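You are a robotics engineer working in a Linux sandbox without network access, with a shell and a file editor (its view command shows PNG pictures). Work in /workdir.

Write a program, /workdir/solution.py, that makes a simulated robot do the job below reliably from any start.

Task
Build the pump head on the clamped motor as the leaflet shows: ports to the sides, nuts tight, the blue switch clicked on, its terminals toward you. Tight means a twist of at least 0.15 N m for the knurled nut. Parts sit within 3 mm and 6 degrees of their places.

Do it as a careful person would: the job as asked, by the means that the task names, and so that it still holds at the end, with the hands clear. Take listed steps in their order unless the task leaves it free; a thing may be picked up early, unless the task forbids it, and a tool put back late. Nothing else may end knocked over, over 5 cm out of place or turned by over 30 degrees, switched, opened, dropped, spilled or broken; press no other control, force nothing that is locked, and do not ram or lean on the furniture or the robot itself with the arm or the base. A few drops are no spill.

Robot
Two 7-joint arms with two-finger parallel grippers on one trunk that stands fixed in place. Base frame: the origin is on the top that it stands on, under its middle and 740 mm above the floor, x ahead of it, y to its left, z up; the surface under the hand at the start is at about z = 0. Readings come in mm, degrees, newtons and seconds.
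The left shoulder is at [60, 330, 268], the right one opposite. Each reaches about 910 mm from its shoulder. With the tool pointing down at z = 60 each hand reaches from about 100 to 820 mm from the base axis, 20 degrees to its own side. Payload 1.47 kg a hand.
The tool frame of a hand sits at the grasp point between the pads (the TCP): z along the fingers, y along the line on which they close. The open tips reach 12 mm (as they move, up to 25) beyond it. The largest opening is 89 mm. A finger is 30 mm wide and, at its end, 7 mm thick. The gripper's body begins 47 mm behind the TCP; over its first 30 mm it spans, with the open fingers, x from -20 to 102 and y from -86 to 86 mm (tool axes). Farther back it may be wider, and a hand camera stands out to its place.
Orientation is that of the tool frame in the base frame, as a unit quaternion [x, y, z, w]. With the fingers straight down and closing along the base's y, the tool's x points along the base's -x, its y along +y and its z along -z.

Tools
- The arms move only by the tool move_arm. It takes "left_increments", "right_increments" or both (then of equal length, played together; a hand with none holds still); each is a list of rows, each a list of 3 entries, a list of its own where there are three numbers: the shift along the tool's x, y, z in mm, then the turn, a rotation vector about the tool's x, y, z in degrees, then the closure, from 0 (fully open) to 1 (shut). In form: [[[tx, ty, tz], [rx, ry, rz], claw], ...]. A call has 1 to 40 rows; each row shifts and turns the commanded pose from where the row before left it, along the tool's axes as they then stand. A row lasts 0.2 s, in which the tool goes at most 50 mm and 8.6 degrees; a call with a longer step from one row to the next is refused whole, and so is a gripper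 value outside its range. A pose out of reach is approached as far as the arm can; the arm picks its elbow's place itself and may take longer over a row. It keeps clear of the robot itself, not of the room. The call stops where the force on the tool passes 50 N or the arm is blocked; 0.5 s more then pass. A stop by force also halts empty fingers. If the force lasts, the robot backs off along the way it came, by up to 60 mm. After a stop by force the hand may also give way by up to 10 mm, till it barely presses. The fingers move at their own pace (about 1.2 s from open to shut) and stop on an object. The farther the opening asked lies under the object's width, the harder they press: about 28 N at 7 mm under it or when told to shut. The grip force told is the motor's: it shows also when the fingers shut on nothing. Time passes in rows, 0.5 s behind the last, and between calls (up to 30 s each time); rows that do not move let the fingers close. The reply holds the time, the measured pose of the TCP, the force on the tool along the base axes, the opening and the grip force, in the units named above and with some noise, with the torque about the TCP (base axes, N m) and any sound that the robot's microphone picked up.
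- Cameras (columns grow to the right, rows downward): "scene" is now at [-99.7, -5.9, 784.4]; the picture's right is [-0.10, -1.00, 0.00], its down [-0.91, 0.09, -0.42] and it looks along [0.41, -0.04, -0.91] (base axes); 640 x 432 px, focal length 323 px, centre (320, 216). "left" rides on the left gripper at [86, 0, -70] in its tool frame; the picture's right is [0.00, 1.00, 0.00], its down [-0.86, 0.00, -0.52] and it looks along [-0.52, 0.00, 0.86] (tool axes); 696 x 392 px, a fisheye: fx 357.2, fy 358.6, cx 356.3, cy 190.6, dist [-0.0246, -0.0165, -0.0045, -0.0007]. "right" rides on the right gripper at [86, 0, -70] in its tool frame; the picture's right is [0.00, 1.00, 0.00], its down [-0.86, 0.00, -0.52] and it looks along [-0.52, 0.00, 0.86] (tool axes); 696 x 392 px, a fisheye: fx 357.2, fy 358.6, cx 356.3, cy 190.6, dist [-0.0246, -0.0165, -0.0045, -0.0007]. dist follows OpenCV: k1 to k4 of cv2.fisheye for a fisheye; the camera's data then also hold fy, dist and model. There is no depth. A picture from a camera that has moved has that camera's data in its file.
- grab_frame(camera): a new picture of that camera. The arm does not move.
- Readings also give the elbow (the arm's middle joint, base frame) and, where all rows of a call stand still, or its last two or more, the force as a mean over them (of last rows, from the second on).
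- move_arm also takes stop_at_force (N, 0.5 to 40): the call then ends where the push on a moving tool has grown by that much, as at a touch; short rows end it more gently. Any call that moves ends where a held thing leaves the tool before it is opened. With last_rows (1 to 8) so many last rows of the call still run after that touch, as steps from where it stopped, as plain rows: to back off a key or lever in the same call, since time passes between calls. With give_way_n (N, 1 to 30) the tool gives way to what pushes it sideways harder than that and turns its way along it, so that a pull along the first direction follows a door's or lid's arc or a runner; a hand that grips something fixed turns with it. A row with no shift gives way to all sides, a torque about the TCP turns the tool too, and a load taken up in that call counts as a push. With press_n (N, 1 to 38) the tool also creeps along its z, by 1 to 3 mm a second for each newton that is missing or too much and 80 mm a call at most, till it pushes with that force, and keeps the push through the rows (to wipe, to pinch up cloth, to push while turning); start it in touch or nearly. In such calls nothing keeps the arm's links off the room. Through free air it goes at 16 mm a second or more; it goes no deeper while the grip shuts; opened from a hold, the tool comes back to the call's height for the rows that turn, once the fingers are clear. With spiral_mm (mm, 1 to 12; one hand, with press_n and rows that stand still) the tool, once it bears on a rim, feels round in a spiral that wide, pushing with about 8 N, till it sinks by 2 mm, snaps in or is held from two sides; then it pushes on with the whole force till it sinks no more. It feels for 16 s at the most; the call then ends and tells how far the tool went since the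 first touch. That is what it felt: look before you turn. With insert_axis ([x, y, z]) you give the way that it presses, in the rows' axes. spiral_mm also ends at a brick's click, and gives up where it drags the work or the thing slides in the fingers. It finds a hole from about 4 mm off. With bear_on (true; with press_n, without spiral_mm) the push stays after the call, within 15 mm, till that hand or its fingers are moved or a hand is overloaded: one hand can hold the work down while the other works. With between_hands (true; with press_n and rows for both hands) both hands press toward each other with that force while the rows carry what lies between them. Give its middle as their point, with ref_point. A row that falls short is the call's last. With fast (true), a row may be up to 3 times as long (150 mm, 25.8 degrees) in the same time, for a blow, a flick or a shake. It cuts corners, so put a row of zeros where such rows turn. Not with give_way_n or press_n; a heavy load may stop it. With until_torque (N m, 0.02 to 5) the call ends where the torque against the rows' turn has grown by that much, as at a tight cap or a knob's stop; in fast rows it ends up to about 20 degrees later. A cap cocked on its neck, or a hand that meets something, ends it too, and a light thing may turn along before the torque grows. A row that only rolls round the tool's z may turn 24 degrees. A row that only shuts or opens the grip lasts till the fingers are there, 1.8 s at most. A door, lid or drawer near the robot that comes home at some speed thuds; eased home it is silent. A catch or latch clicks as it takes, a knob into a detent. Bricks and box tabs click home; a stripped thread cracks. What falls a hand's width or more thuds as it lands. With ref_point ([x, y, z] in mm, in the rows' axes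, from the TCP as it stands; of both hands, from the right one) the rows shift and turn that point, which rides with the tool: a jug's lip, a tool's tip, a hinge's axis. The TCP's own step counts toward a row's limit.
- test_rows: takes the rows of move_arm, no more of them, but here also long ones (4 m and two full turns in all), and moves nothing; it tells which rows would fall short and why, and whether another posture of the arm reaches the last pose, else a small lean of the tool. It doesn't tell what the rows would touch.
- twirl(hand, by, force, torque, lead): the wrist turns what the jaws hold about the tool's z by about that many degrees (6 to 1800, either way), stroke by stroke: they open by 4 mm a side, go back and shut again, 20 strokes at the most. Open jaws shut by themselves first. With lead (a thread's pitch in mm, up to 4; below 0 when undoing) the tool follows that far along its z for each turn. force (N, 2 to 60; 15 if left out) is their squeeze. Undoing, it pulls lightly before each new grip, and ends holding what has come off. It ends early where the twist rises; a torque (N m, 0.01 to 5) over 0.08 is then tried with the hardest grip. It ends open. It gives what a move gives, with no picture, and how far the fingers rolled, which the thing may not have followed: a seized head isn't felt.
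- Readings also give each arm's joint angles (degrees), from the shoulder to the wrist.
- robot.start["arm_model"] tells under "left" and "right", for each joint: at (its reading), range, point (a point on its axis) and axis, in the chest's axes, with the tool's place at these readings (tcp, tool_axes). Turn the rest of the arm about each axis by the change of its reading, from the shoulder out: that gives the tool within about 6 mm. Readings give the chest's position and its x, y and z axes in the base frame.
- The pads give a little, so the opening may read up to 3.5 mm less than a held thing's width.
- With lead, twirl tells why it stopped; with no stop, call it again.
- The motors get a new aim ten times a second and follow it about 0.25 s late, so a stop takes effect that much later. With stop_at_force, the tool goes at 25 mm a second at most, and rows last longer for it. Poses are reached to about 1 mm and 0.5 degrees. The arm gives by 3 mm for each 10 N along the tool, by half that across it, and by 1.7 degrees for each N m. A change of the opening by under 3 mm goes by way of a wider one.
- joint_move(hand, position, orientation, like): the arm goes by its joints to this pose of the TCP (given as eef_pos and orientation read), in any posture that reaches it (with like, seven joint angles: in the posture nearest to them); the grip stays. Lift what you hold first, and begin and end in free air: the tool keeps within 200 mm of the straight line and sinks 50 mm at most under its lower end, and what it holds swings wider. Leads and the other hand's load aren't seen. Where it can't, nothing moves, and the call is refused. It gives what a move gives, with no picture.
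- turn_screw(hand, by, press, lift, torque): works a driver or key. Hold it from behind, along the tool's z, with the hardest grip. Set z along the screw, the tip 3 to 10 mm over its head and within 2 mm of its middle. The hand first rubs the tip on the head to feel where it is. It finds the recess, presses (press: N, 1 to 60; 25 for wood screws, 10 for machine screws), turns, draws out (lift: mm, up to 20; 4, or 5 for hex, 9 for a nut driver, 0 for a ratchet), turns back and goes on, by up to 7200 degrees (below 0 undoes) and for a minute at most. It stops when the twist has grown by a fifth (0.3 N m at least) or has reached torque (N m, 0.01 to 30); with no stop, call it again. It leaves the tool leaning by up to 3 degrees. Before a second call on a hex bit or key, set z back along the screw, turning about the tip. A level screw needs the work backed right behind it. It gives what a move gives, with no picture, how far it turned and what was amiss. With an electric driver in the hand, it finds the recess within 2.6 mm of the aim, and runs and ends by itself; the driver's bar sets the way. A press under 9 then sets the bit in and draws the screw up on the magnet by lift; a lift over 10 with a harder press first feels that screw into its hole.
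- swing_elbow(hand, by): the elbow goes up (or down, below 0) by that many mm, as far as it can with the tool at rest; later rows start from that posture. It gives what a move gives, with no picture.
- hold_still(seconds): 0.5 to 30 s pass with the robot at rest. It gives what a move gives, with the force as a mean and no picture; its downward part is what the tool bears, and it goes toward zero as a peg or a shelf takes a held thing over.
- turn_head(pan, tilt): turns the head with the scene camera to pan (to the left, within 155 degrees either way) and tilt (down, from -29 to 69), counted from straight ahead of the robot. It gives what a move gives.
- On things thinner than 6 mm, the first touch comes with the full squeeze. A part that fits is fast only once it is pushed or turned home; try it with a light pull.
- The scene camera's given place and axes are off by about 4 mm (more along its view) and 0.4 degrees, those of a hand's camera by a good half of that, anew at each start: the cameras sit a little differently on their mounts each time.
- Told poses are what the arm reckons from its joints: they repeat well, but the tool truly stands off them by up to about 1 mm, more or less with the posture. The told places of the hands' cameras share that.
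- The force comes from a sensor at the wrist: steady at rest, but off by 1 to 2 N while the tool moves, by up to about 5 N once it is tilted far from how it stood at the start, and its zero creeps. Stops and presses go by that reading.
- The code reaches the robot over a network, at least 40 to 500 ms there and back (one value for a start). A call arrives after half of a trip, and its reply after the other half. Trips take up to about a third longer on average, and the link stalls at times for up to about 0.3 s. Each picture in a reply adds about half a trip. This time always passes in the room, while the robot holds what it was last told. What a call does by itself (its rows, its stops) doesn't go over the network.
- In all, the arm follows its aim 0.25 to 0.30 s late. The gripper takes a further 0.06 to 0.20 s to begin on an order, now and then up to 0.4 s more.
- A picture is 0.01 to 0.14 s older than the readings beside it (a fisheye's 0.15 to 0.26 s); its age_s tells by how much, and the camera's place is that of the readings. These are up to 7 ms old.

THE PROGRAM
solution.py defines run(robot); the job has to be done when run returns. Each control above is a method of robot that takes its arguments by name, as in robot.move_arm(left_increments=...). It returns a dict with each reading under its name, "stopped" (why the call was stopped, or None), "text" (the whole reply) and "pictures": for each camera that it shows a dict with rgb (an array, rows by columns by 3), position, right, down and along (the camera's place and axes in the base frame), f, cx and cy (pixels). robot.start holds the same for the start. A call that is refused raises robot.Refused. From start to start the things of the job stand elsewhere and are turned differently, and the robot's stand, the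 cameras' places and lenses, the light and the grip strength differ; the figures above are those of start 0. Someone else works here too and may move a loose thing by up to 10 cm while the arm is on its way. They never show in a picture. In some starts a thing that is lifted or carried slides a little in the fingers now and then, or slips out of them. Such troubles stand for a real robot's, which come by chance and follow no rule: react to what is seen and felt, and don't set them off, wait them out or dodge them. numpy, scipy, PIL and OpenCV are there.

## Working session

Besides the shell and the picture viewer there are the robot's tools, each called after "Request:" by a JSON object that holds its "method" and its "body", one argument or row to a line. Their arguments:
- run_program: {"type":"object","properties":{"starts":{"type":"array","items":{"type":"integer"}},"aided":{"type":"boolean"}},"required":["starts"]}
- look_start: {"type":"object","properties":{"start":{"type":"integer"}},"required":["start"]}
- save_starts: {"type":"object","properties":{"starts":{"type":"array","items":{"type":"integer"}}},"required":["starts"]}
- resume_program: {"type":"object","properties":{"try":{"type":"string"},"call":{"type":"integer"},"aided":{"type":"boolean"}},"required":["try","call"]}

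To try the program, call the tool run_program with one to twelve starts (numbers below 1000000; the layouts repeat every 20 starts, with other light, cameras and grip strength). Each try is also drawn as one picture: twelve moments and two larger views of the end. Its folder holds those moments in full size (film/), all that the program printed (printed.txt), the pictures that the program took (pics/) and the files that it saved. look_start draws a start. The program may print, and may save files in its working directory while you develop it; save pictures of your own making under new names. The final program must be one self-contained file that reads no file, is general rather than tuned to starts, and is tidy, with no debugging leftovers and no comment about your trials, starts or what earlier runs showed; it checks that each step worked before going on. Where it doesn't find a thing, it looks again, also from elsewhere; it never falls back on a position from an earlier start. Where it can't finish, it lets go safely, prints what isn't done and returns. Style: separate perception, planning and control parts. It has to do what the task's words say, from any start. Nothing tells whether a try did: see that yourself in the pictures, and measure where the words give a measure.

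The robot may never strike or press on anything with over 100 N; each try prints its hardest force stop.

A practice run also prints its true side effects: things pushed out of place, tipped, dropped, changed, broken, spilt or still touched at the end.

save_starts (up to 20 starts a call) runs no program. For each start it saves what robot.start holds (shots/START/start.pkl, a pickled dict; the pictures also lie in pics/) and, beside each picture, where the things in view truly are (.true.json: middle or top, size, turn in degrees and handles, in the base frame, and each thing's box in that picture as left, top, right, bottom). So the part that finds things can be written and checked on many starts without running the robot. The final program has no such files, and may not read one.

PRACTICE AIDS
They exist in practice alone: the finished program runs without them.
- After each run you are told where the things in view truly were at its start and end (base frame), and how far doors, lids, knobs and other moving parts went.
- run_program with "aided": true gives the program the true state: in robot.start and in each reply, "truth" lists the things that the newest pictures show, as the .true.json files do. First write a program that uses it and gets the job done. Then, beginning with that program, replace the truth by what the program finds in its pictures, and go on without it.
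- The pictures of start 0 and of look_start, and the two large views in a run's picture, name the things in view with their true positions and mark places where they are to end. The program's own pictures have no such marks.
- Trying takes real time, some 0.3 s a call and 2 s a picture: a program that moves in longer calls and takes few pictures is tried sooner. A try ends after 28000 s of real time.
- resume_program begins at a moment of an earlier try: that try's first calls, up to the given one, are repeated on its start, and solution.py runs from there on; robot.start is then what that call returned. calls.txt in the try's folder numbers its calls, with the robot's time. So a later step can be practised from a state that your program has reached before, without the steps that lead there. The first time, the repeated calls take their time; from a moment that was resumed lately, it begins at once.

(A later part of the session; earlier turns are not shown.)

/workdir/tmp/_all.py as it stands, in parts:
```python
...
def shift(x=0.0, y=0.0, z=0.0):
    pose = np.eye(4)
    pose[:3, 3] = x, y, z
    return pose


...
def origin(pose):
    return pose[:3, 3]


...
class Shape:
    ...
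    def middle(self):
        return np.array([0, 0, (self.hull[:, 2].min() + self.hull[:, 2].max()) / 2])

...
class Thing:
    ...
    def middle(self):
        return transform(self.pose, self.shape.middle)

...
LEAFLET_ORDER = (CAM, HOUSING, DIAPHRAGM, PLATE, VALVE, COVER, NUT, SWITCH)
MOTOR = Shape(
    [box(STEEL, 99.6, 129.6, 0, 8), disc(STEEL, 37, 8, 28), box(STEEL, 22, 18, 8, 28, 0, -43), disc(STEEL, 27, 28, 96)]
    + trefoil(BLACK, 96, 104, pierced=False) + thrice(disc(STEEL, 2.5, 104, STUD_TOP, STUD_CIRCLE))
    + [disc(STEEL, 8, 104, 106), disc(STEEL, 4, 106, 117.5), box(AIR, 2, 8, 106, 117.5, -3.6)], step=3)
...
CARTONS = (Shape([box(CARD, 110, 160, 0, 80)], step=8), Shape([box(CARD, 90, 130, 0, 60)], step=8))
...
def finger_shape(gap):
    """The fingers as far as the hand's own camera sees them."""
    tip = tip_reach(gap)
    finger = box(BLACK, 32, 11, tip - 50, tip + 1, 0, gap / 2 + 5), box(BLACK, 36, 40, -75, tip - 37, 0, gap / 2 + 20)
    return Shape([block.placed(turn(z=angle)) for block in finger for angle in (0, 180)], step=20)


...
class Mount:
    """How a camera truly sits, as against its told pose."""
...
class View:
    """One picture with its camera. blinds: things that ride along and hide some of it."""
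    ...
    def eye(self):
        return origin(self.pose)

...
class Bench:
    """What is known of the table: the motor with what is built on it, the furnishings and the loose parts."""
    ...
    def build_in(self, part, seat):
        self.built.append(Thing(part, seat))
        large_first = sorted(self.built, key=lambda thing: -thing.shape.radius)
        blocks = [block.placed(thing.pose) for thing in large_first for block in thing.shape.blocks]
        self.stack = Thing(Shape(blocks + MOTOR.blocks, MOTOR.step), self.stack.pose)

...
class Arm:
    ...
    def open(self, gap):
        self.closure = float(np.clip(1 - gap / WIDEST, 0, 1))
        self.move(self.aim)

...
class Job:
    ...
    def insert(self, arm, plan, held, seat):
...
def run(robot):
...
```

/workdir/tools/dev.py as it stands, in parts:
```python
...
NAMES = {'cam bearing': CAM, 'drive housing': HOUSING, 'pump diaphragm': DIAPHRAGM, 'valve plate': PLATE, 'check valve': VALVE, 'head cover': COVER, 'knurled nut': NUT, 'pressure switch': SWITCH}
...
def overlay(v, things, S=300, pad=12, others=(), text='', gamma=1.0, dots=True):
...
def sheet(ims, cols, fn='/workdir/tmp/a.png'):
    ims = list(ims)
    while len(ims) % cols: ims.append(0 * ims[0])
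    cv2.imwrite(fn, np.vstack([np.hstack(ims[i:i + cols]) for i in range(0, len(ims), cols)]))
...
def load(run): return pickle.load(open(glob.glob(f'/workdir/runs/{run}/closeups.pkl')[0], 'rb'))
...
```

```bash
cd /workdir; grep -v "      \. " runs/017_start7/log.txt | cut -c1-210 | head -130; tail -n1 runs/017*/log.txt
```

```text
  69   98.6 CALIB 7 [300.3 -49.4   0. ] yaw 0.0 tilt 0.0 [-0.7  2.6 -1. ] [-1.3  4.2  2. ] e 0.61
  99  139.1 CALIB 7 [300.2 -49.7   0. ] yaw -0.0 tilt 0.0 [-1.2  0.9 -1.1] [ 1.6  1.6 -1.5] e 0.60
  99  139.1  found diaphragm [154.7  68.7   0. ] yaw 7.8 tilt 0.0 
  99  139.1  found drive housing [175.9 167.9   0. ] yaw 9.6 tilt 0.0 
  99  139.1  found valve plate [342.6 183.8   0. ] yaw 27.2 tilt 0.0 
  99  139.1  found head cover [ 254.1 -242.1    0. ] yaw -23.1 tilt 0.0 
  99  139.1  found check valve [ 376.4 -385.2    0. ] yaw 0.6 tilt 0.0 
  99  139.1  found knurled nut [ 374.2 -148.     0. ] yaw 0.4 tilt 0.0 
  99  139.1  found pressure switch [ 204.9 -520.7    0. ] yaw 178.2 tilt 0.0 
  99  139.1  found knurled nut [ 429.7 -388.4    0. ] yaw -0.7 tilt 0.0 
  99  139.1  found check valve [ 337.5 -242.4    0. ] yaw 0.3 tilt 0.0 
  99  139.1  found check valve [ 256.7 -151.     0. ] yaw -1.2 tilt 0.0 
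  99  139.1  found knurled nut [ 159.3 -150.2    0. ] yaw -0.1 tilt 0.0 
  99  139.1  found cam bearing [408.6  69.    0. ] yaw 2.3 tilt 0.0 
 103  177.1 PLAN cam bearing [408.6  69.    6. ] tilt 0 left mount w 30 [437. -38.  28. -80.  -0.  -0.] > [455. -59. 134. -61.  -0.  -0.]
 108  187.0  identify cam bearing [408.6  69.    0. ] -> [407.   68.6   0. ] yaw -18.8 tilt 0.0 e 0.76 c 0.44 | TRUE [ 0.  -0.6  0. ] yaw -21.0 tilt 0 z [0.0, 12.0]
 110  187.0 PLAN cam bearing [407.   68.6   6. ] tilt 0 left mount w 30 [ 433.  -38.   28. -101.   -0.   -0.] > [455. -59. 134. -61.  -0.  -0.]
 113  191.0  identify cam bearing [407.   68.6   0. ] -> [407.3  68.4   0. ] yaw -23.1 tilt 0.0 e 0.76 c 0.47 | TRUE [-0.3 -0.4  0. ] yaw -21.0 tilt 0 z [0.0, 12.0]
 115  194.2  settle [ 0.  -0.1  0.4] [-0.5 -0.   0.1]
 119  199.7  follow cam bearing d [0.6 0.6 0.1] r [-0.1 -0.3  5.5] e 0.82 c 0.52 n 243 yaw -17.7 | TRUE [-0.9 -1.  -0.1] yaw -21.0 tilt 0 z [0.0, 12.0]
 120  202.8 MISHAP stopped in row 11 (left hand): the held thing left the tool; the commanded pose is now the measured one
 127  213.3  found cam bearing [301.4  63.5  12. ] yaw -133.3 tilt 180.0 | TRUE [ 0.6 -0.5 -0. ] yaw 62.0 tilt 180 z [0.0, 12.0]
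 129  213.3 PLAN cam bearing [301.4  63.5   6. ] tilt 180 left REGRASP w 30 [359. -45.  27. -88.  -0. -65.] > [284.  -4.  31. -76.  -0.  25.]
 134  226.3  identify cam bearing [301.4  63.5   0. ] -> [301.9  63.   12. ] yaw -120.2 tilt 180.0 e 0.60 c 0.64 | TRUE [ 0.1  0.  -0. ] yaw 62.0 tilt 180 z [0.0, 12.0]
 136  226.3 PLAN cam bearing [301.9  63.    6. ] tilt 180 left REGRASP w 30 [356. -45.  27. -75.  -0. -65.] > [284.  -4.  31. -76.  -0.  25.]
 139  230.0  identify cam bearing [301.9  63.    0. ] -> [301.7  63.1  12. ] yaw -115.9 tilt 180.0 e 0.60 c 0.66 | TRUE [ 0.3 -0.1 -0. ] yaw 62.0 tilt 180 z [0.0, 12.0]
 141  233.1  settle [ 0.2 -0.1 -0.1] [-0.1 -0.  -0. ]
 145  238.6  follow cam bearing d [ 0.1  0.3 -0.9] r [ 0.5  0.7 -0. ] e 0.67 c 0.68 n 154 yaw -115.9 | TRUE [-0.8 -0.4  0.9] yaw 62.0 tilt 180 z [0.0, 12.0]
 157  261.3  found cam bearing [364.9 344.4  15.1] yaw -76.4 tilt 90.0 | TRUE [ 3.7 -0.6 -0.1] yaw -80.0 tilt 90 z [-5.0, 35.0]
 159  261.3 PLAN cam bearing [366.3 338.6  15.1] tilt 90 left REGRASP w 30 [310.  -1.  31. -75.  -0.  25.] > [328.   3.  26. -83.  -0. -65.]
 164  274.0  identify cam bearing [366.3 338.6   0. ] -> [370.9 333.2  15.1] yaw 101.7 tilt 90.0 e 0.50 c 0.49 | TRUE [ 0.3 -1.  -0.1] yaw -80.0 tilt 90 z [-5.0, 35.0]
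 166  274.0 PLAN cam bearing [369.7 339.   15.1] tilt 90 left REGRASP w 30 [307.   5.  31.  97.  -0.  25.] > [328.  -3.  26.  83.  -0. -65.]
 169  283.2  identify cam bearing [369.7 339.    0. ] -> [370.8 332.6  15.1] yaw 101.7 tilt 90.0 e 0.44 c 0.63 | TRUE [ 0.4 -0.4 -0.1] yaw -80.0 tilt 90 z [-5.0, 35.0]
 171  286.4  settle [ 0.  -0.1 -0.2] [ 0.  -0.1  0.3]
 175  291.9  follow cam bearing d [0.4 0.2 0.6] r [ 1.1  0.2 -2.4] e 0.64 c 0.48 n 256 yaw 100.6 | TRUE [-0.  -0.7 -0.7] yaw -80.0 tilt 90 z [-5.0, 35.0]
 181  303.3  found cam bearing [389.3 333.9   0. ] yaw -168.0 tilt 0.0 | TRUE [0.7 0.1 0. ] yaw -165.0 tilt 0 z [0.0, 12.0]
 183  303.3 PLAN cam bearing [389.3 333.9   6. ] tilt 0 left mount w 30 [332.   2.  28.  70.  -0.  -0.] > [455. -59. 134. -61.  -0.  -0.]
 186  308.8  identify cam bearing [389.3 333.9   0. ] -> [389.6 334.3   0. ] yaw -156.0 tilt 0.0 e 0.65 c 0.72 | TRUE [ 0.4 -0.3  0. ] yaw -165.0 tilt 0 z [0.0, 12.0]
 188  308.8 PLAN cam bearing [389.6 334.3   6. ] tilt 0 left mount w 30 [331.   2.  28.  82.  -0.  -0.] > [455. -59. 134. -61.  -0.  -0.]
 191  312.6  identify cam bearing [389.6 334.3   0. ] -> [389.7 334.1   0. ] yaw -169.1 tilt 0.0 e 0.63 c 0.70 | TRUE [ 0.3 -0.1  0. ] yaw -165.0 tilt 0 z [0.0, 12.0]
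 193  312.6 PLAN cam bearing [389.7 334.1   6. ] tilt 0 left mount w 30 [333.   2.  28.  69.  -0.  -0.] > [455. -59. 134. -61.  -0.  -0.]
 196  316.6  identify cam bearing [389.7 334.1   0. ] -> [389.6 334.2   0. ] yaw -166.8 tilt 0.0 e 0.66 c 0.70 | TRUE [ 0.4 -0.2 -0. ] yaw -165.0 tilt 0 z [0.0, 12.0]
 198  319.8  settle [-0.4 -0.4 -0.2] [ 0.  -0.3  0.5]
 202  325.0  follow cam bearing d [-0.6 -0.8  0.2] r [-0.3  0.1  2.2] e 0.75 c 0.51 n 242 yaw -164.6 | TRUE [ 0.1  0.6 -0.2] yaw -165.0 tilt 0 z [0.0, 12.0]
 206  338.3  follow cam bearing d [-0. -0.  0.] r [-0.5  0.1 -4.8] e 0.77 c 0.05 n 208 yaw -2.7 | TRUE [-0.4 -1.6 -0.6] yaw 2.0 tilt 0 z [121.0, 133.0]
 206  338.3 MISHAP it has slid in the fingers
 212  352.6  found cam bearing [388.9 338.1   0. ] yaw -161.2 tilt 0.0 | TRUE [ 1.1 -0.1  0. ] yaw -158.0 tilt 0 z [0.0, 12.0]
 215  356.7 PLAN cam bearing [388.9 338.1   6. ] tilt 0 left mount w 30 [ 331.    3.   28. -104.   -0.   -0.] > [455. -59. 134. 119.  -0.  -0.]
 218  364.3  identify cam bearing [388.9 338.1   0. ] -> [389.  338.4   0. ] yaw -154.3 tilt 0.0 e 0.75 c 0.76 | TRUE [ 1.  -0.4 -0. ] yaw -158.0 tilt 0 z [0.0, 12.0]
 220  367.5  settle [-0.1  1.  -1. ] [ 0.1 -0.2  0.4]
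 224  372.9  follow cam bearing d [-0.3  0.3  0.5] r [ 0.4 -0.3 -0.8] e 0.72 c 0.50 n 249 yaw -155.2 | TRUE [ 0.3 -0.7 -0.5] yaw -158.0 tilt 0 z [0.0, 12.0]
 228  385.7  follow cam bearing d [-0.  -0.1  0.1] r [-0.6 -0.5 -3.3] e 0.70 c 0.29 n 249 yaw -3.9 | TRUE [-0.2 -0.3 -0.2] yaw -4.0 tilt 0 z [123.0, 135.0]
 228  385.7  stack d [0.2 0.3 0.4] r [0.  0.  0.1] e 0.55
 230  388.4  settle [ 0.2 -0.5  0.5] [-0.2  0.2  0.3]
 231  390.5  lower True left 0.5
 235  394.4  stack d [0.3 0.5 0.5] r [0. 0. 0.] e 0.58
 235  394.4  follow cam bearing d [-0.4  0.4  0.2] r [-1.8  1.2 -2.5] e 0.71 c 0.19 n 277 yaw -2.5 | TRUE [-0.1 -1.  -0.7] yaw 0.0 tilt 0 z [106.0, 118.0]
 235  394.4  seated False
 241  406.6  stack d [ 0.3  0.5 -0.4] r [ 0.   0.  -0.2] e 0.60
 241  406.6  follow cam bearing d [0.  0.5 0.1] r [ 0.3 -0.5  7.5] e 0.76 c -0.20 n 277 yaw 7.2 | TRUE [-0.5 -1.   0.3] yaw 0.0 tilt 0 z [106.0, 118.0]
 241  406.6  seated False
 245  412.8  stack d [ 0.   0.2 -0.2] r [ 0.  0. -0.] e 0.60
 245  412.8  follow cam bearing d [-0.6  0.8 -0. ] r [ 0.2  0.1 -9.4] e 0.82 c 0.11 n 278 yaw -9.5 | TRUE [ 0.4 -1.   0.2] yaw 0.0 tilt 0 z [106.0, 118.0]
 245  412.8  seated False
 249  419.0  stack d [ 0.1  0.3 -0.2] r [0. 0. 0.] e 0.56
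 249  419.0  follow cam bearing d [-0.4  0.4  0.1] r [-0.9  0.7 -4.7] e 0.73 c 0.20 n 278 yaw -4.7 | TRUE [ 0.1 -0.7  0.1] yaw 0.0 tilt 0 z [106.0, 118.0]
 249  419.0  seated True
 249  419.0 BUILT cam bearing
 253  425.7 PLAN drive housing [175.9 167.9  12. ] tilt 0 right mount w 69.5 [504.  77.  27. -97.  -0.  -0.] > [362.  49. 131. -79.  -0.  -0.]
 258  437.4  identify drive housing [175.9 167.9   0. ] -> [176.4 167.9   0. ] yaw 9.4 tilt 0.0 e 0.72 c 0.58 | TRUE [-14.1   4.9   0. ] yaw 130.0 tilt 0 z [0.0, 24.0]
 259  440.2  settle [ 0.3  0.2 -0.1] [-0.  -0.1 -0.2]
 263  446.2  follow drive housing d [0.2 1.4 0.4] r [-0.3  0.2  0.2] e 0.69 c 0.39 n 294 yaw 9.5 | TRUE [-13.3   4.5  -0.4] yaw 130.0 tilt 0 z [0.0, 24.0]
 267  453.5  follow drive housing d [0.1 0.  0.1] r [-0.   0.1  0. ] e 0.71 c 0.44 n 292 yaw 0.4 | TRUE [-11.7   6.4  -0.5] yaw 120.0 tilt 0 z [174.0, 198.0]
 267  453.5  stack d [ 0.2 -0.3  0.8] r [0.  0.  0.1] e 0.60
 269  456.2  settle [ 0.4  0.6 -0.4] [-0.4 -0.   0.3]
 271  464.7  lower True left -0.6
 275  468.3  stack d [-0.2 -0.   0.9] r [0. 0. 0.] e 0.55
 275  468.3  follow drive housing d [ 0.4  0.4 -0.6] r [-0.4 -0.1  0. ] e 0.76 c 0.63 n 247 yaw 0.0 | TRUE [-12.2   6.3  -0.3] yaw 120.0 tilt 0 z [104.0, 128.0]
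 275  468.3  seated True
 275  468.3 BUILT drive housing
 277  468.3 PLAN diaphragm [155.5  66.5   6. ] tilt 0 right mount w 69.5 [400.  77.  24.  81.  -0.  -0.] > [362.  49. 149. 101.  -0.  -0.]
 282  480.1  identify diaphragm [155.5  66.5   0. ] -> [155.8  67.9   0. ] yaw 7.8 tilt 0.0 e 0.71 c 0.99 | TRUE [-11.5  -7.9   0. ] yaw -112.0 tilt 0 z [0.0, 12.0]
 284  483.6  settle [-0.9  0.3  0.5] [-0.   0.   0.2]
 288  489.6  follow diaphragm d [0.7 1.4 0.9] r [ 0.3  0.1 -0. ] e 0.80 c 0.99 n 270 yaw 7.8 | TRUE [-11.2  -8.4  -0.9] yaw -112.0 tilt 0 z [0.0, 12.0]
 292  496.6  follow diaphragm d [ 0. -0. -0.] r [-0.   0.1 -0. ] e 0.66 c 0.99 n 270 yaw -0.3 | TRUE [-11.8  -6.7  -0.5] yaw -120.0 tilt 0 z [164.0, 177.0]
 292  496.6  stack d [-0.1  0.3  0. ] r [ 0.   0.  -0.2] e 0.58
 294  499.5  settle [ 0.7  0.2 -0.4] [-0.3  0.2 -0.1]
 297  506.0  lower True left 3.4
 301  509.7  stack d [-0.3  0.4  0.1] r [ 0.   0.  -0.2] e 0.56
 301  509.7  follow diaphragm d [0.7 0.4 0.4] r [0.  0.2 0.5] e 0.67 c 0.97 n 238 yaw 0.3 | TRUE [-11.3  -7.1  -0.6] yaw -120.0 tilt 0 z [119.0, 131.0]
 301  509.7  seated True
 301  509.7 BUILT diaphragm
 305  518.1 PLAN valve plate [342.6 183.8   6. ] tilt 0 left mount w 69.5 [310. -27.  22.  84.  -0.  -0.] > [442. -58. 153.  88.  -0.  -0.]
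 310  525.3  identify valve plate [342.6 183.8   0. ] -> [341.8 182.7   0. ] yaw 26.8 tilt 0.0 e 0.71 c 0.79 | TRUE [ 0.3 -0.2  0. ] yaw 27.0 tilt 0 z [0.0, 12.0]
 312  529.4  settle [ 0.1  0.2 -0.4] [ 0.1 -0.1  0. ]
 316  535.2  follow valve plate d [-0.1  0.4  0.9] r [-0.   0.1  0. ] e 0.74 c 0.62 n 294 yaw 26.9 | TRUE [ 0.4 -0.6 -0.9] yaw 27.0 tilt 0 z [0.0, 12.0]
 320  542.0  follow valve plate d [0.1 0.1 0. ] r [-0.   0.   0.1] e 0.66 c 0.66 n 295 yaw 0.0 | TRUE [ 0.2 -0.2 -0.7] yaw 0.0 tilt 0 z [174.0, 186.0]
 320  542.0  stack d [ 0.2  0.4 -0. ] r [ 0.  0. -0.] e 0.61
 321  543.8  settle [-0.  -0.4  0.1] [-0.   0.3 -0. ]
 322  547.9  lower True left 1.0
 326  551.5  stack d [ 0.2  0.2 -0.3] r [0. 0. 0.] e 0.59
 326  551.5  follow valve plate d [-0.2 -0.1  0.7] r [-0.2 -0.1  0.1] e 0.69 c 0.69 n 315 yaw 0.1 | TRUE [ 0.1 -0.5 -0.4] yaw 0.0 tilt 0 z [131.0, 143.0]
 326  551.5  seated True
 326  551.5 BUILT valve plate
 330  560.5 PLAN check valve [ 256.7 -151.     9. ] tilt 0 right mount w 14 [267.  41.  36. -73.  -0.  -0.] > [361.  51. 171. -66.  -0.  -0.]
 335  569.2  identify check valve [ 256.7 -151.     0. ] -> [ 256.4 -152.6    0. ] yaw 0.3 tilt 0.0 e 0.58 c 0.85 | TRUE [-0.4 -0.4  0. ] yaw 62.0 tilt 0 z [0.0, 18.0]
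 336  572.3  settle [ 0.4  0.3 -0.1] [ 0.1  0.2 -0. ]
 340  577.7  follow check valve d [-0.9  1.4 -0.4] r [-0.  -0.1  0. ] e 0.37 c 0.60 n 86 yaw 0.3 | TRUE [ 1.5 -0.8  0.4] yaw 62.0 tilt 0 z [0.0, 18.0]
 344  585.4  follow check valve d [-0.   0.1 -0.1] r [0.6 0.1 0. ] e 0.39 c 0.57 n 87 yaw 16.8 | TRUE [ 1.2 -0.5  1.1] yaw 78.0 tilt 0 z [148.0, 166.0]
 344  585.4  stack d [ 0.1 -0.4  0.6] r [0. 0. 0.] e 0.60
 346  588.2  settle [ 0.4 -0.6  0.2] [-0.2  0.1 -0. ]
 348  592.1  lower True left -1.3
 352  595.8  stack d [ 0.5 -0.1 -0.8] r [ 0.  0. -0.] e 0.59
 352  595.8  follow check valve d [ 0.6 -0.1 -0.2] r [-0.2 -0.7  0. ] e 0.70 c 0.72 n 71 yaw -0.2 | TRUE [-0.2 -0.1  1. ] yaw 79.0 tilt 0 z [135.0, 153.0]
 352  595.8  seated True
 352  595.8 BUILT check valve
 354  595.8 PLAN check valve [ 337.5 -242.4    9. ] tilt 0 right mount w 14 [290.  18.  36. 102.  -0.  -0.] > [364.  48. 171. 102.  -0.  -0.]
 359  607.3  identify check valve [ 337.5 -242.4    0. ] -> [ 336.7 -242.9    0. ] yaw -1.1 tilt 0.0 e 0.60 c 0.81 | TRUE [ 0.3 -0.1  0. ] yaw 90.0 tilt 0 z [0.0, 18.0]
 361  611.5  settle [0.7 0.3 0. ] [0.  0.  0.2]
 365  617.0  follow check valve d [ 1.9 -0.8 -0.5] r [-0.5  0.3 -0. ] e 0.48 c 0.60 n 89 yaw -0.8 | TRUE [-0.6  0.7  0.5] yaw 89.0 tilt 0 z [0.0, 18.0]
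 369  625.3  follow check valve d [ 0.3 -0.2 -0.5] r [-0.4  0.1 -0. ] e 0.41 c 0.56 n 90 yaw 30.0 | TRUE [-2.3  0.6  1.6] yaw 120.0 tilt 0 z [148.0, 166.0]
 369  625.3  stack d [-0.1  0.2  1.7] r [ 0.   0.  -0.3] e 0.50
 370  627.1  settle [ 0.1 -0.3 -0.3] [ 0.2  0.2 -0. ]
 372  632.9  lower True left -2.9
 376  637.1  stack d [-0.7  0.3  0.3] r [ 0.   0.  -0.2] e 0.64
 376  637.1  follow check valve d [-0.3  0.1 -0.1] r [ 0.1  1.3 -0. ] e 0.70 c 0.74 n 72 yaw 119.1 | TRUE [ 0.3  0.2 -0.2] yaw 120.0 tilt 0 z [135.0, 153.0]
 376  637.1  seated True
 376  637.1 BUILT check valve
 378  637.1 PLAN check valve [ 376.4 -385.2    9. ] tilt 0 right mount w 14 [325. -10.  36.  10.  -0.  -0.] > [388.  50. 171.  10.  -0.  -0.]
 383  649.0  identify check valve [ 376.4 -385.2    0. ] -> [ 376.3 -385.4    0. ] yaw 0.7 tilt 0.0 e 0.61 c 0.81 | TRUE [-0.3 -0.6  0. ] yaw -105.0 tilt 0 z [0.0, 18.0]
==> runs/017_start0/log.txt <==
 250  517.1 END real 701 cpu 79 2

==> runs/017_start10/log.txt <==
 596 1326.5 END real 2124 cpu 287 2

==> runs/017_start3/log.txt <==
 433 1055.2 END real 1506 cpu 219 2

==> runs/017_start7/log.txt <==
 498  935.6 END real 1712 cpu 122 2
```

```bash
cd /workdir; awk '$1>=428' runs/017_start7/log.txt | cut -c1-230 | grep -v "stack d\|settle" | sed -n '14,62p'
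```

```text
 441  756.8 MISHAP stopped in row 12 (left hand): the held thing left the tool; the commanded pose is now the measured one
 442  760.5       . hold_still 3 l [311.1, -69.3, 228.9] F [-0.1, 0.3, 0.1] gap 0.0 q [ 20   0  37 117   0  63  98] 
 443  766.2       . move_arm 23 l [332.6, 427.4, 320.9] F [-0.8, -0.1, 0.5] gap 0.0 q [ -6 -38 -10 134  -6  83   7] 
 444  767.2       . joint_move l [332.9, 428.5, 319.8] F [0.0, 0.2, 0.3] gap 0.0 q [-14 -38  -4 135  -3  83   3] 
 446  767.2 PLAN knurled nut [ 374.2 -148.    10.5] tilt 0 right mount w 19.5 [363.  30.  36.  45.  -0.  -0.] > [393.  46. 197. 104.  -0.  -0.]
 447  768.9       . move_arm 1 r [332.6, -429.4, 319.9] F [-0.3, -0.7, -0.3] gap 75.7 q [-12 -37  -6 134  -3  83   3] 
 448  770.4       . move_arm 1 r [332.6, -429.4, 319.8] F [-0.3, -0.6, -0.3] gap 33.5 q [-12 -37  -6 134  -3  83   3] 
 449  775.3       . move_arm 21 r [373.8, -149.0, 101.3] F [-0.4, -0.5, -0.4] gap 33.5 q [ 22  -8   8 149   2  39 -47] 
 450  776.1       . move_arm 1 r [373.8, -149.2, 101.4] F [-0.5, -0.6, -0.3] gap 33.5 q [ 22  -8   8 149   2  39 -47] 
 451  776.1  identify knurled nut [ 374.2 -148.     0. ] -> [ 374.2 -149.2    0. ] yaw -0.3 tilt 0.0 e 0.62 c 0.86 | TRUE [-0.2  0.2  0.5] yaw 99.0 tilt 0 z [0.0, 21.0]
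 451  776.1  found knurled nut [ 206.  -133.7    0. ] yaw 0.6 tilt 0.0 | TRUE [ 2.  -0.3  0.5] yaw 100.0 tilt 0 z [0.0, 21.0]
 452  779.0       . move_arm 4 r [374.2, -150.2, 71.2] F [-0.3, -0.8, 0.0] gap 33.5 q [ 22  -3   8 150   1  33 -46] 
 453  780.1       . move_arm 2 r [374.4, -149.1, 71.4] F [-0.4, -0.6, -0.2] gap 33.5 q [ 22  -3   8 150   1  33 -46] 
 454  783.2       . move_arm 12 6 r [374.6, -148.9, 35.9] F [-0.4, -0.4, -0.6] gap 33.5 q [ 22   3   8 151  -1  26 -45] 
 455  784.7       . move_arm 1 r [374.4, -149.0, 35.7] F [-0.5, -0.5, -0.5] gap 19.6 q [ 22   3   8 151  -1  26 -45] 
 456  785.5       . move_arm 1 r [374.4, -149.0, 35.7] F [-0.5, -0.5, -0.2] gap 19.6 q [ 22   3   8 151  -1  26 -45] 
 457  785.5  follow knurled nut d [ 0.1 -0.4  0.3] r [ 0.5 -0.2  0. ] e 0.61 c 0.74 n 99 yaw -0.3 | TRUE [-0.2  0.5  0.2] yaw 98.0 tilt 0 z [0.0, 21.0]
 458  790.2       . move_arm 16 r [335.4, -50.0, 225.8] F [-0.7, -0.5, -0.8] gap 19.6 q [  36  -15    8  132    2   62 -106] 
 459  792.1       . move_arm 6 5 r [335.7, -50.2, 211.0] F [-0.4, -0.4, -0.8] gap 19.6 q [  36  -14    9  134    2   59 -106] 
 460  793.0       . move_arm 1 r [335.7, -50.2, 211.2] F [-0.4, -0.3, -0.8] gap 19.6 q [  36  -14    9  134    2   59 -106] 
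 461  793.0  follow knurled nut d [0.  0.2 0. ] r [ 0.4  0.1 -0. ] e 0.55 c 0.83 n 100 yaw 74.3 | TRUE [-0.5 -0.4  0.1] yaw 173.0 tilt 0 z [175.0, 196.0]
 462  794.9       . move_arm 2 r [333.7, -48.6, 209.6] F [-0.5, -0.4, -0.7] gap 19.6 q [  36  -14    9  134    1   59 -105] 
 463  796.5       . move_arm 6 5 r [333.9, -49.2, 203.2] F [-0.5, -1.2, -0.9] gap 19.6 q [  36  -13    9  135    1   58 -105]  stopped in row 5 (right hand): the force on the tool changed by as much as was asked
 464  803.2       . move_arm 10 8 2 r [333.6, -50.2, 200.8] F [-0.2, -0.1, -0.1] gap 19.6 q [  36  -14    9  136    2   57 -106]  the right tool went since the first touch: [-0.3, -0.5, -0.5] stopped in row 10 (right hand): it san
 464  803.2  lower True left 3.8
 465  867.0       . twirl 1800 15 0.25 0.8 r [334.7, -50.7, 200.7] F [-0.9, -0.1, -0.2] gap 29.6 q [-30 -38  66 134  38  69 175]  fingers rolled: 1210.0 strokes: 7
 466  868.3       . move_arm 6 r [334.2, -50.6, 200.4] F [-0.7, -0.1, -0.5] gap 29.6 q [-50 -76  66 130  64  98 176]  right hand out of reach, approached as far as the arm can: row 3 (row 3: the arm would meet the robot's body; sh
 466  868.3 MISHAP a pose was out of reach
 467  872.0       . hold_still 3 l [332.9, 429.3, 320.0] F [0.1, 0.0, -0.1] gap 0.0 q [-14 -38  -4 135  -3  83   3] 
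 468  872.0    TEST ["right hand would fall short: row 1, 2, 3, 4, 5, 6, 7, 8, 9 (row 1: the arm would meet the robot's body; short by 16.0 mm and 0.0 degrees; another posture of the arm reaches the last pose)"]
 469  872.0    TEST ["right hand would fall short: row 1, 2, 3, 4, 5, 6, 7, 8, 9, 10, 11, 12, 13, 14 (row 1: the arm would meet the robot's body; short by 16.0 mm and 0.0 degrees; another posture of the arm reaches the last pose)"
 470  872.0    TEST ["right hand would fall short: row 1, 2, 3, 4, 5, 6, 7, 8, 9, 10, 11, 12, 13, 14, 15, 16, 17 (row 1: the arm would meet the robot's body; short by 16.0 mm and 0.0 degrees; another posture of the arm reaches the
 471  872.0    TEST ["right hand would fall short: row 1, 2, 3, 4, 5, 6, 7, 8, 9 (row 1: the arm would meet the robot's body; short by 16.0 mm and 0.0 degrees; another posture of the arm reaches the last pose)"]
 472  872.0    TEST ["right hand would fall short: row 1, 2, 3, 4, 5, 6, 7, 8, 9, 10, 11, 12, 13, 14, 15 (row 1: the arm would meet the robot's body; short by 16.0 mm and 0.0 degrees; another posture of the arm reaches the last po
 473  872.0    TEST ["right hand would fall short: row 1, 2, 3, 4, 5, 6, 7, 8, 9, 10, 11, 12, 13 (row 1: the arm would meet the robot's body; short by 16.0 mm and 0.0 degrees; another posture of the arm reaches the last pose)"]
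 474  877.5       . move_arm 30 r [334.3, -50.7, 200.8] F [-0.8, -0.2, -0.3] gap 29.6 q [-50 -76  66 130  64  98 176]  right hand out of reach, approached as far as the arm can: row 1 (row 1: the arm would meet the robot's body; s
 474  877.5 MISHAP a pose was out of reach
 475  881.1       . hold_still 3 l [332.9, 429.3, 320.0] F [-0.5, 0.0, 0.1] gap 0.0 q [-14 -38  -4 135  -3  83   3] 
 476  882.3       . move_arm 30 r [334.3, -50.7, 200.8] F [-1.0, 0.0, -0.4] gap 29.6 q [-50 -76  66 130  64  98 176]  right hand out of reach, approached as far as the arm can: row 1 (row 1: the arm would meet the robot's body; sh
 476  882.3 MISHAP a pose was out of reach
 477  886.0       . hold_still 3 l [332.9, 429.3, 320.0] F [-0.6, -0.3, 0.1] gap 0.0 q [-14 -38  -4 135  -3  83   3] 
 478  887.2       . move_arm 30 r [334.3, -50.7, 200.8] F [-0.8, 0.0, -0.4] gap 29.6 q [-50 -76  66 130  64  98 176]  right hand out of reach, approached as far as the arm can: row 1 (row 1: the arm would meet the robot's body; sh
 478  887.2 MISHAP a pose was out of reach
 479  890.8       . hold_still 3 l [332.9, 429.3, 320.0] F [-0.1, -0.2, 0.0] gap 0.0 q [-14 -38  -4 135  -3  83   3] 
 480  892.0       . move_arm 30 r [334.3, -50.7, 200.8] F [-1.2, 0.1, -0.3] gap 29.6 q [-50 -76  66 130  64  98 176]  right hand out of reach, approached as far as the arm can: row 1 (row 1: the arm would meet the robot's body; sh
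 480  892.0 MISHAP a pose was out of reach
 481  895.6       . hold_still 3 l [332.9, 429.3, 320.0] F [-0.7, -0.3, -0.1] gap 0.0 q [-14 -38  -4 135  -3  83   3] 
 482  896.9       . move_arm 30 r [334.3, -50.7, 200.8] F [-1.3, -0.3, -0.3] gap 29.6 q [-50 -76  66 130  64  98 176]  right hand out of reach, approached as far as the arm can: row 1 (row 1: the arm would meet the robot's body; s
 482  896.9 MISHAP a pose was out of reach
```

```bash
cd /workdir && for s in 0 3 10; do echo == $s; grep -m1 -B7 -A2 "passed its limit" runs/017_start$s/log.txt | cut -c1-250; done
```

```text
== 0
 204  429.9       . move_arm 1 r [268.2, -43.3, 205.8] F [0.4, 0.8, 0.3] gap 44.1 q [ 21 -13  25 132  16  72  35] 
 205  438.8       . move_arm 40 r [-159.6, -603.3, 90.3] F [1.7, 1.0, -0.1] gap 44.1 q [-71 -15 -71 150  16  40  67] 
 206  440.1       . move_arm 2 r [-159.5, -603.2, 90.2] F [2.3, 1.1, -0.1] gap 44.1 q [-71 -15 -71 150  16  40  67] 
 207  441.2       . move_arm 1 r [-159.5, -603.2, 90.2] F [2.2, 1.0, -0.2] gap 44.1 q [-71 -15 -71 150  16  40  67] 
 208  441.2  identify cam bearing [-126.2 -630.7    0. ] -> None
 208  441.2  found cam bearing [ 672.4 -579.4   15.1] yaw 87.7 tilt 90.0 | TRUE [-571.6  555.4   -9.1] yaw -127.0 tilt 0 z [0.0, 12.0]
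 210  441.2 PLAN cam bearing [ 672.6 -573.4   15.1] tilt 90 right REGRASP w 30 [663. -22.  37. -70.  -0.   5.] > [382. -21.  37. -79.  -0.   5.]
 211  452.0       . move_arm 38 r [628.8, -568.3, 107.0] F [-3.9, 1.0, 1.4] gap 43.7 q [-27  36   5  88  -2  57  70]  stopped in row 37 (right hand): the force on the tool passed its limit at 50 N (the readings are from after the stop)
 211  452.0 MISHAP stopped in row 37 (right hand): the force on the tool passed its limit at 50 N (the readings are from after the stop); the commanded pose is now the measured one
 212  455.8       . hold_still 3 l [333.0, 429.0, 319.7] F [0.1, -0.6, -0.1] gap 44.7 q [-12 -37  -6 134  -3  83   4] 
== 3
 392  973.2       . move_arm 1 r [152.5, -130.3, 313.8] F [-0.2, -0.1, 0.2] gap 88.4 q [ 37 -52  17 141  12  93 -17] 
 395  981.1       . move_arm 18 r [548.6, -101.6, 271.8] F [0.5, -0.5, 0.6] gap 88.4 q [  9  -9  17 138   9  11  -7] 
 396  982.3       . move_arm 1 r [548.5, -101.6, 271.9] F [0.6, -0.5, 0.6] gap 88.4 q [  9  -9  17 138   9  11  -7] 
 397  982.3  found cam bearing [ 764.2 -240.8   15.1] yaw -104.7 tilt 90.0 | TRUE [-462.7  194.7   96.9] yaw -4.0 tilt 0 z [106.0, 118.0]
 399  982.3 PLAN cam bearing [ 762.7 -246.7   15.1] tilt 90 right REGRASP w 30 [ 702.    6.   31. -110.   -0.   25.] > [478. -18.  26. -82.  -0. -65.]
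 400  987.5       . move_arm 1 r [548.5, -101.6, 271.9] F [0.6, -0.5, 0.6] gap 88.4 q [  9  -9  17 138   9  11  -7] 
 401  989.6       . move_arm 1 r [548.5, -101.6, 271.8] F [0.7, -0.4, 0.5] gap 44.1 q [  9  -9  17 138   9  11  -7] 
 402  996.6       . move_arm 30 r [741.5, -287.2, 91.3] F [0.4, -0.3, 0.8] gap 41.2 q [-7 43  7 82 25 46 87]  stopped in row 30 (right hand): the force on the tool passed its limit at 58 N (the readings are from after the stop)
 402  996.6 MISHAP stopped in row 30 (right hand): the force on the tool passed its limit at 58 N (the readings are from after the stop); the commanded pose is now the measured one
 403 1000.6       . hold_still 3 l [332.9, 429.2, 319.9] F [-0.2, -0.5, 0.1] gap 88.7 q [-13 -37  -5 134  -3  83   4] 
== 10
 575 1275.5       . move_arm 32 l [213.5, -145.9, 218.8] F [-0.1, -1.4, 1.5] gap 89.0 q [  46    6   29  113   -8   61 -105] 
 576 1276.5       . move_arm 1 l [213.5, -145.9, 218.9] F [0.1, -1.5, 1.5] gap 89.0 q [  46    6   29  113   -8   61 -105] 
 577 1276.5  found cam bearing [758.8  31.8  15.1] yaw -78.0 tilt 90.0 | TRUE [-460.1 -177.9   96.9] yaw -8.0 tilt 0 z [106.0, 118.0]
 579 1276.5 PLAN cam bearing [760.1  25.9  15.1] tilt 90 left REGRASP w 30 [758. -23.  32. 125.  -0.  30.] > [482. -19.  32.  79.  -0.  30.]
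 580 1286.3       . move_arm 1 l [213.5, -145.9, 218.9] F [0.1, -1.5, 1.3] gap 89.0 q [  46    6   29  113   -8   61 -105] 
 581 1288.4       . move_arm 1 l [213.5, -145.9, 218.7] F [0.0, -1.6, 1.4] gap 43.5 q [  46    6   29  113   -8   61 -105] 
 582 1297.2       . move_arm 40 l [685.1, 92.8, 87.2] F [-0.5, -1.4, 1.1] gap 43.5 q [ 27  43 -13  81  28  52 103] 
 583 1298.9       . move_arm 4 l [733.6, 71.2, 87.9] F [-4.1, -1.0, 3.6] gap 46.1 q [19 52 -6 69 36 53 98]  stopped in row 3 (left hand): the force on the tool passed its limit at 50 N (the readings are from after the stop)
 583 1298.9 MISHAP stopped in row 3 (left hand): the force on the tool passed its limit at 50 N (the readings are from after the stop); the commanded pose is now the measured one
 584 1302.8       . hold_still 3 l [732.8, 72.8, 86.7] F [0.0, -0.5, 1.4] gap 41.9 q [19 52 -6 68 36 54 97] 
```

```bash
cd /workdir && cat >> tools/dev.py <<'E'
import json, functools
PARTS = {p.name: p for p in LEAFLET_ORDER}
@functools.cache
def stack_shape(n):
    b = Bench(Thing(MOTOR, shift()), [])
    for p, s in [(p, s) for p in LEAFLET_ORDER for s in p.seats][:n]: b.build_in(p, s)
    return b.stack.shape
def ev_thing(t, built):
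    n, pose = t
    return Thing(PARTS.get(n) or (stack_shape(built) if n == 'STACK' else CARTONS[int(n[-1])] if n.startswith('CARTON') else globals()[n]), pose)
def run_view(run, n, side, err=np.eye(4), gap=None):
    p = json.load(open(f'{run}/pics/{n:03d}_{side}.json')); p['rgb'] = cv2.imread(f'{run}/pics/{n:03d}_{side}.png')[..., ::-1]
    m = Mount(); m.error = err; v = View(p, m); v.gap = gap
    if gap is not None: v.blinds.append(Thing(finger_shape(gap), v.tool))
    return v
class Ev:
    def __init__(s, run, e): s.run, s.e, s.kind, s.n, s.name, s.built = run, e, e['kind'], e['n'], e['thing'][0], e['built']; s.tag = run.split('/')[-1].replace('_start', ':') + f':{s.n}'
    @functools.cached_property
    def views(s): return [run_view(s.run, *v) for v in s.e['views']]
    @property
    def view(s): return s.views[-1]
    @functools.cached_property
    def thing(s): return ev_thing(s.e['thing'], s.built)
    @functools.cached_property
    def others(s): return [ev_thing(t, s.built) for t in s.e['others']]
    @functools.cached_property
    def result(s): return s.e['result'] and ev_thing(s.e['result'], s.built)
    @functools.cached_property
    def truth(s):
        T = [t for t in s.e['truth'] or [] if NAMES.get(t['name']) is s.thing.shape and norm(s.thing.middle - t['centre']) < 22]
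        return min(T, key=lambda t: norm(s.thing.middle - t['centre']), default=None)
    @property
    def stage(s):
        if s.kind != 'follow': return s.kind
        return 'grip' if s.thing.middle[2] < 60 else 'hover' if norm(s.thing.middle - origin(s.view.tool)) < 45 else 'seated'
def events(pattern, kind=None, name=None):
    return [E for r in sorted(glob.glob(f'/workdir/runs/{pattern}')) if os.path.exists(r + '/events.pkl') for e in pickle.load(open(r + '/events.pkl', 'rb'))
            for E in [Ev(r, e)] if (kind is None or E.kind in kind) and (name is None or name in E.name)]
E
cat > tmp/g2.py <<'E'
import sys; sys.path.insert(0,'/workdir/tools')
from dev import *
E=[e for e in events('017*7','follow','valve') if e.name=='check valve' and e.stage!='seated'][:4]+[e for e in events('017*7','follow','cam')][4:8]
ims=[overlay(e.view,e.result,S=300,others=e.others,text=e.tag+e.stage,gamma=.7,pad=8) for e in E]
sheet(ims,4)
E
export OMP_NUM_THREADS=1; python3 tmp/g2.py; for s in 0 3 10; do echo == $s; grep -E "cam|seated|MISHAP" runs/017_start$s/log.txt | head -12 | cut -c1-190; done
```

```text
== 0
  99  162.3  found cam bearing [104.3 -21.3  12. ] yaw 42.2 tilt 180.0 
 103  201.4 PLAN cam bearing [104.3 -21.3   6. ] tilt 180 left REGRASP w 30 [364. -83.  30.   5.  -0.  30.] > [277.  15.  27.  85.  -0. -60.]
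 108  214.5  identify cam bearing [104.3 -21.3   0. ] -> [101.6 -18.4   0. ] yaw -127.4 tilt 0.0 e 0.62 c 0.56 | TRUE [-0.6  0.4  0. ] yaw -127.0 tilt 0 z [0.0, 12.0]
 112  224.7 PLAN cam bearing [101.6 -18.4   6. ] tilt 0 right REGRASP w 30 [ 306.   81.   28. -149.   -0.    5.] > [382. -21.  28. -79.  -0.   5.]
 117  235.9  identify cam bearing [101.6 -18.4   0. ] -> [102.3 -19.    0. ] yaw -126.8 tilt 0.0 e 0.78 c 0.61 | TRUE [-1.3  1.   0. ] yaw -127.0 tilt 0 z [0.0, 12.0]
 123  246.3 MISHAP the fingers missed it
 128  257.8 PLAN cam bearing [102.3 -19.    6. ] tilt 0 left REGRASP w 30 [361. -83.  28.  16.  -0.   5.] > [282.  22.  28.  78.  -0.   5.]
 131  266.7  identify cam bearing [102.3 -19.    0. ] -> [102.1 -17.9   0. ] yaw -126.7 tilt 0.0 e 0.80 c 0.66 | TRUE [-1.1 -0.1  0. ] yaw -127.0 tilt 0 z [0.0, 12.0]
 137  276.9 MISHAP the fingers missed it
 140  290.1 MISHAP the cam bearing can't be reached
 147  303.8  found cam bearing [101.3 -18.7   0. ] yaw -128.8 tilt 0.0 | TRUE [-0.3  0.7  0. ] yaw -127.0 tilt 0 z [0.0, 12.0]
 151  314.6 PLAN cam bearing [101.3 -18.7   6. ] tilt 0 right REGRASP w 30 [ 305.   82.   28. -150.   -0.    5.] > [382. -21.  28. -79.  -0.   5.]
== 3
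  99  173.9  found cam bearing [187.3 308.1   0. ] yaw -90.5 tilt 0.0 
 103  213.0 PLAN cam bearing [187.3 308.1   6. ] tilt 0 left REGRASP w 30 [126. -11.  31.  40.  -0.  20.] > [279.   9.  31.  81.  -0.  20.]
 108  222.1  identify cam bearing [187.3 308.1   0. ] -> [185.9 307.9   0. ] yaw -94.5 tilt 0.0 e 0.67 c 0.52 | TRUE [-0.9  0.1  0. ] yaw -89.0 tilt 0 z [0.0, 12.0]
 114  232.8  follow cam bearing d [-1.1 -1.   0.4] r [-0.1  0.6  6.3] e 0.68 c 0.14 n 243 yaw -88.2 | TRUE [ 1.2  0.2 -0.4] yaw -89.0 tilt 0 z [0.0, 12.0]
 120  245.4  found cam bearing [335.5 376.7   0. ] yaw -18.4 tilt 0.0 | TRUE [-0.5  0.3  0. ] yaw -23.0 tilt 0 z [0.0, 12.0]
 122  245.4 PLAN cam bearing [335.5 376.7   6. ] tilt 0 left mount w 30 [273.   9.  28.  33.  -0.  -0.] > [456. -59. 134. 119.  -0.  -0.]
 125  254.7  identify cam bearing [335.5 376.7   0. ] -> [335.3 376.8   0. ] yaw -19.3 tilt 0.0 e 0.76 c 0.75 | TRUE [-0.3  0.2  0. ] yaw -23.0 tilt 0 z [0.0, 12.0]
 131  265.3  follow cam bearing d [ 0.1 -0.7  0.7] r [-0.5  0.4 -3.2] e 0.71 c 0.28 n 249 yaw -22.5 | TRUE [-0.3  0.8 -0.7] yaw -23.0 tilt 0 z [0.0, 12.0]
 135  278.9  follow cam bearing d [-0.  0.  0.] r [-0.1  0.3  2.9] e 0.74 c 0.22 n 249 yaw -0.2 | TRUE [-0.5  0.1 -1.1] yaw -4.0 tilt 0 z [126.0, 139.0]
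 142  290.1  follow cam bearing d [0.  0.5 0.3] r [-1.5  0.9  4.8] e 0.72 c 0.19 n 276 yaw 4.9 | TRUE [-0.5 -0.7 -0.5] yaw -4.0 tilt 0 z [106.0, 118.0]
 142  290.1  seated False
 148  304.3  follow cam bearing d [0.3 0.5 0.1] r [ 0.3 -0.3  3.7] e 0.74 c -0.21 n 277 yaw 3.5 | TRUE [-0.4 -0.5  0.1] yaw -4.0 tilt 0 z [106.0, 118.0]
== 10
  95  159.9  found cam bearing [483.4 100.1   0. ] yaw -58.1 tilt 0.0 
  97  159.9 PLAN cam bearing [483.4 100.1   6. ] tilt 0 right mount w 30 [598.  46.  28. -44.  -0.  -0.] > [291.  36. 134.  24.  -0.  -0.]
 102  201.6  identify cam bearing [483.4 100.1   0. ] -> [481.6  99.9   0. ] yaw -103.6 tilt 0.0 e 0.75 c 0.68 | TRUE [0.4 1.1 0. ] yaw -63.0 tilt 0 z [0.0, 12.0]
 104  201.6 PLAN cam bearing [481.6  99.9   6. ] tilt 0 right mount w 30 [602.  46.  28. -90.  -0.  -0.] > [291.  36. 134.  24.  -0.  -0.]
 107  207.4  identify cam bearing [481.6  99.9   0. ] -> [481.8  99.9   0. ] yaw -65.5 tilt 0.0 e 0.80 c 0.56 | TRUE [0.2 1.1 0. ] yaw -63.0 tilt 0 z [0.0, 12.0]
 109  207.4 PLAN cam bearing [481.8  99.9   6. ] tilt 0 right mount w 30 [597.  46.  28. -52.  -0.  -0.] > [291.  36. 134.  24.  -0.  -0.]
 112  212.9  identify cam bearing [481.8  99.9   0. ] -> [482.   99.8   0. ] yaw -66.8 tilt 0.0 e 0.76 c 0.69 | TRUE [0.  1.2 0. ] yaw -63.0 tilt 0 z [0.0, 12.0]
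 118  223.0  follow cam bearing d [-0.5 -0.7  0.8] r [0.4 0.2 4. ] e 0.69 c 0.57 n 250 yaw -62.8 | TRUE [ 0.5  0.9 -0.8] yaw -63.0 tilt 0 z [0.0, 12.0]
 122  234.7  follow cam bearing d [-0.  -0.2 -0.1] r [-0.9  0.2  2.7] e 0.63 c 0.32 n 251 yaw 6.4 | TRUE [ 0.9  0.9 -0.8] yaw 4.0 tilt 0 z [124.0, 136.0]
 129  244.9  follow cam bearing d [-0.1 -0.1  0.5] r [-1.9  0.9  4.3] e 0.66 c 0.17 n 277 yaw 4.3 | TRUE [ 0.4  0.7 -0.9] yaw -3.0 tilt 0 z [106.0, 118.0]
 129  244.9  seated False
 135  255.7  follow cam bearing d [-0.4  0.2  0.2] r [ 0.7  0.1 -0.2] e 0.66 c 0.12 n 279 yaw -0.2 | TRUE [0.7 0.3 0.5] yaw -3.0 tilt 0 z [106.0, 118.0]Traceback (most recent call last):
  File "/workdir/tmp/g2.py", line 3, in <module>
    E=[e for e in events('017*7','follow','valve') if e.name=='check valve' and e.stage!='seated'][:4]+[e for e in events('017*7','follow','cam')][4:8]
                                                                                ^^^^^^^
  File "/workdir/tools/dev.py", line 64, in stage
    return 'grip' if s.thing.middle[2] < 60 else 'hover' if norm(s.thing.middle - origin(s.view.tool)) < 45 else 'seated'
                                                                                         ^^^^^^
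  File "/workdir/tools/dev.py", line 50, in view
    def view(s): return s.views[-1]
                        ^^^^^^^
    val = self.func(instance)
  File "/workdir/tools/dev.py", line 48, in views
    def views(s): return [run_view(s.run, *v) for v in s.e['views']]
                          ~~~~~~~~^^^^^^^^^^^
  File "/workdir/tools/dev.py", line 41, in run_view
    p = json.load(open(f'{run}/pics/{n:03d}_{side}.json')); p['rgb'] = cv2.imread(f'{run}/pics/{n:03d}_{side}.png')[..., ::-1]
                  ~~~~^^^^^^^^^^^^^^^^^^^^^^^^^^^^^^^^^^^
FileNotFoundError: [Errno 2] No such file or directory: '/workdir/runs/017_start7/pics/345_right.json'
```

View /workdir/tmp/a.png

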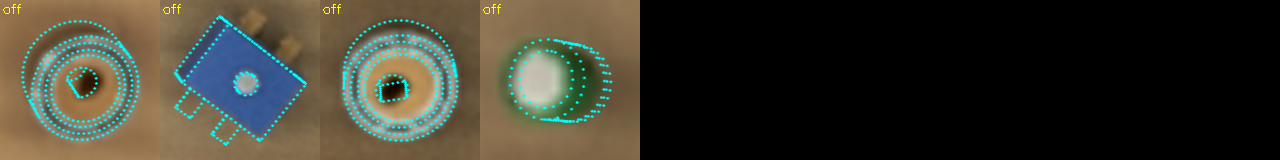

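```bash
cd /workdir && ls runs/017_start7/pics/*.png | wc -l; ls runs/017_start7/pics/*.png | tail -3; cat > tmp/g2.py <<'E'
import sys; sys.path.insert(0,'/workdir/tools')
from dev import *
E=[e for e in events('017*7','follow') if e.n in (340,202,206,235,241,245,249)]+[e for e in events('017*10','follow') if e.n in (129,)]
ims=[overlay(e.view,e.result,S=300,others=e.others,text=e.tag+e.stage,gamma=.7,pad=8 if 'valve' in e.name else -8) for e in E]
sheet(ims,4)
E
export OMP_NUM_THREADS=1; python3 tmp/g2.py; awk '$1>=117 && $1<=124' runs/017_start0/log.txt | cut -c1-220
```

```text
89
runs/017_start7/pics/499_right.png
runs/017_start7/pics/506_right.png
runs/017_start7/pics/510_right.png
 117  235.9  identify cam bearing [101.6 -18.4   0. ] -> [102.3 -19.    0. ] yaw -126.8 tilt 0.0 e 0.78 c 0.61 | TRUE [-1.3  1.   0. ] yaw -127.0 tilt 0 z [0.0, 12.0]
 118  238.4       . move_arm 3 r [107.7, -31.8, 62.3] F [0.0, 0.0, 0.7] gap 44.3 q [ 20 -32  69 162  55  40 107] 
 119  239.7       . move_arm 2 r [107.6, -30.5, 62.4] F [0.3, 0.0, 1.0] gap 44.3 q [ 20 -32  69 162  55  40 107] 
 119  239.7  settle [ 0.2  0.5 -0.6] [ 0.3 -0.2  0.1]
 120  242.1       . move_arm 12 6 r [106.8, -29.1, 45.7] F [-0.7, 0.0, 0.8] gap 44.3 q [ 17 -27  74 162  56  34 107]  stopped in row 8 (right hand): the force on the tool changed by as much as was asked
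 121  243.2       . move_arm 1 r [106.3, -29.2, 47.1] F [-1.1, -0.5, 0.6] gap 44.1 q [ 16 -28  74 162  56  35 107] 
 122  244.3       . move_arm 1 r [106.3, -29.1, 47.2] F [-1.5, -0.5, 0.6] gap 44.1 q [ 16 -28  74 162  56  35 107] 
 123  246.3       . move_arm 5 r [109.1, -34.4, 112.6] F [0.0, 0.3, 0.6] gap 44.3 q [ 26 -43  56 160  49  54 110] 
 123  246.3 MISHAP the fingers missed it
 124  250.2       . hold_still 3 l [332.3, 429.5, 320.5] F [0.2, -0.4, -0.1] gap 44.1 q [-14 -38  -4 134  -3  83   3] Traceback (most recent call last):
  File "/workdir/tmp/g2.py", line 4, in <module>
    ims=[overlay(e.view,e.result,S=300,others=e.others,text=e.tag+e.stage,gamma=.7,pad=8 if 'valve' in e.name else -8) for e in E]
                 ^^^^^^
  File "/workdir/tools/dev.py", line 50, in view
    def view(s): return s.views[-1]
                        ^^^^^^^
    val = self.func(instance)
  File "/workdir/tools/dev.py", line 48, in views
    def views(s): return [run_view(s.run, *v) for v in s.e['views']]
                          ~~~~~~~~^^^^^^^^^^^
  File "/workdir/tools/dev.py", line 41, in run_view
    p = json.load(open(f'{run}/pics/{n:03d}_{side}.json')); p['rgb'] = cv2.imread(f'{run}/pics/{n:03d}_{side}.png')[..., ::-1]
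                  ~~~~^^^^^^^^^^^^^^^^^^^^^^^^^^^^^^^^^^^
FileNotFoundError: [Errno 2] No such file or directory: '/workdir/runs/017_start7/pics/203_left.json'
```

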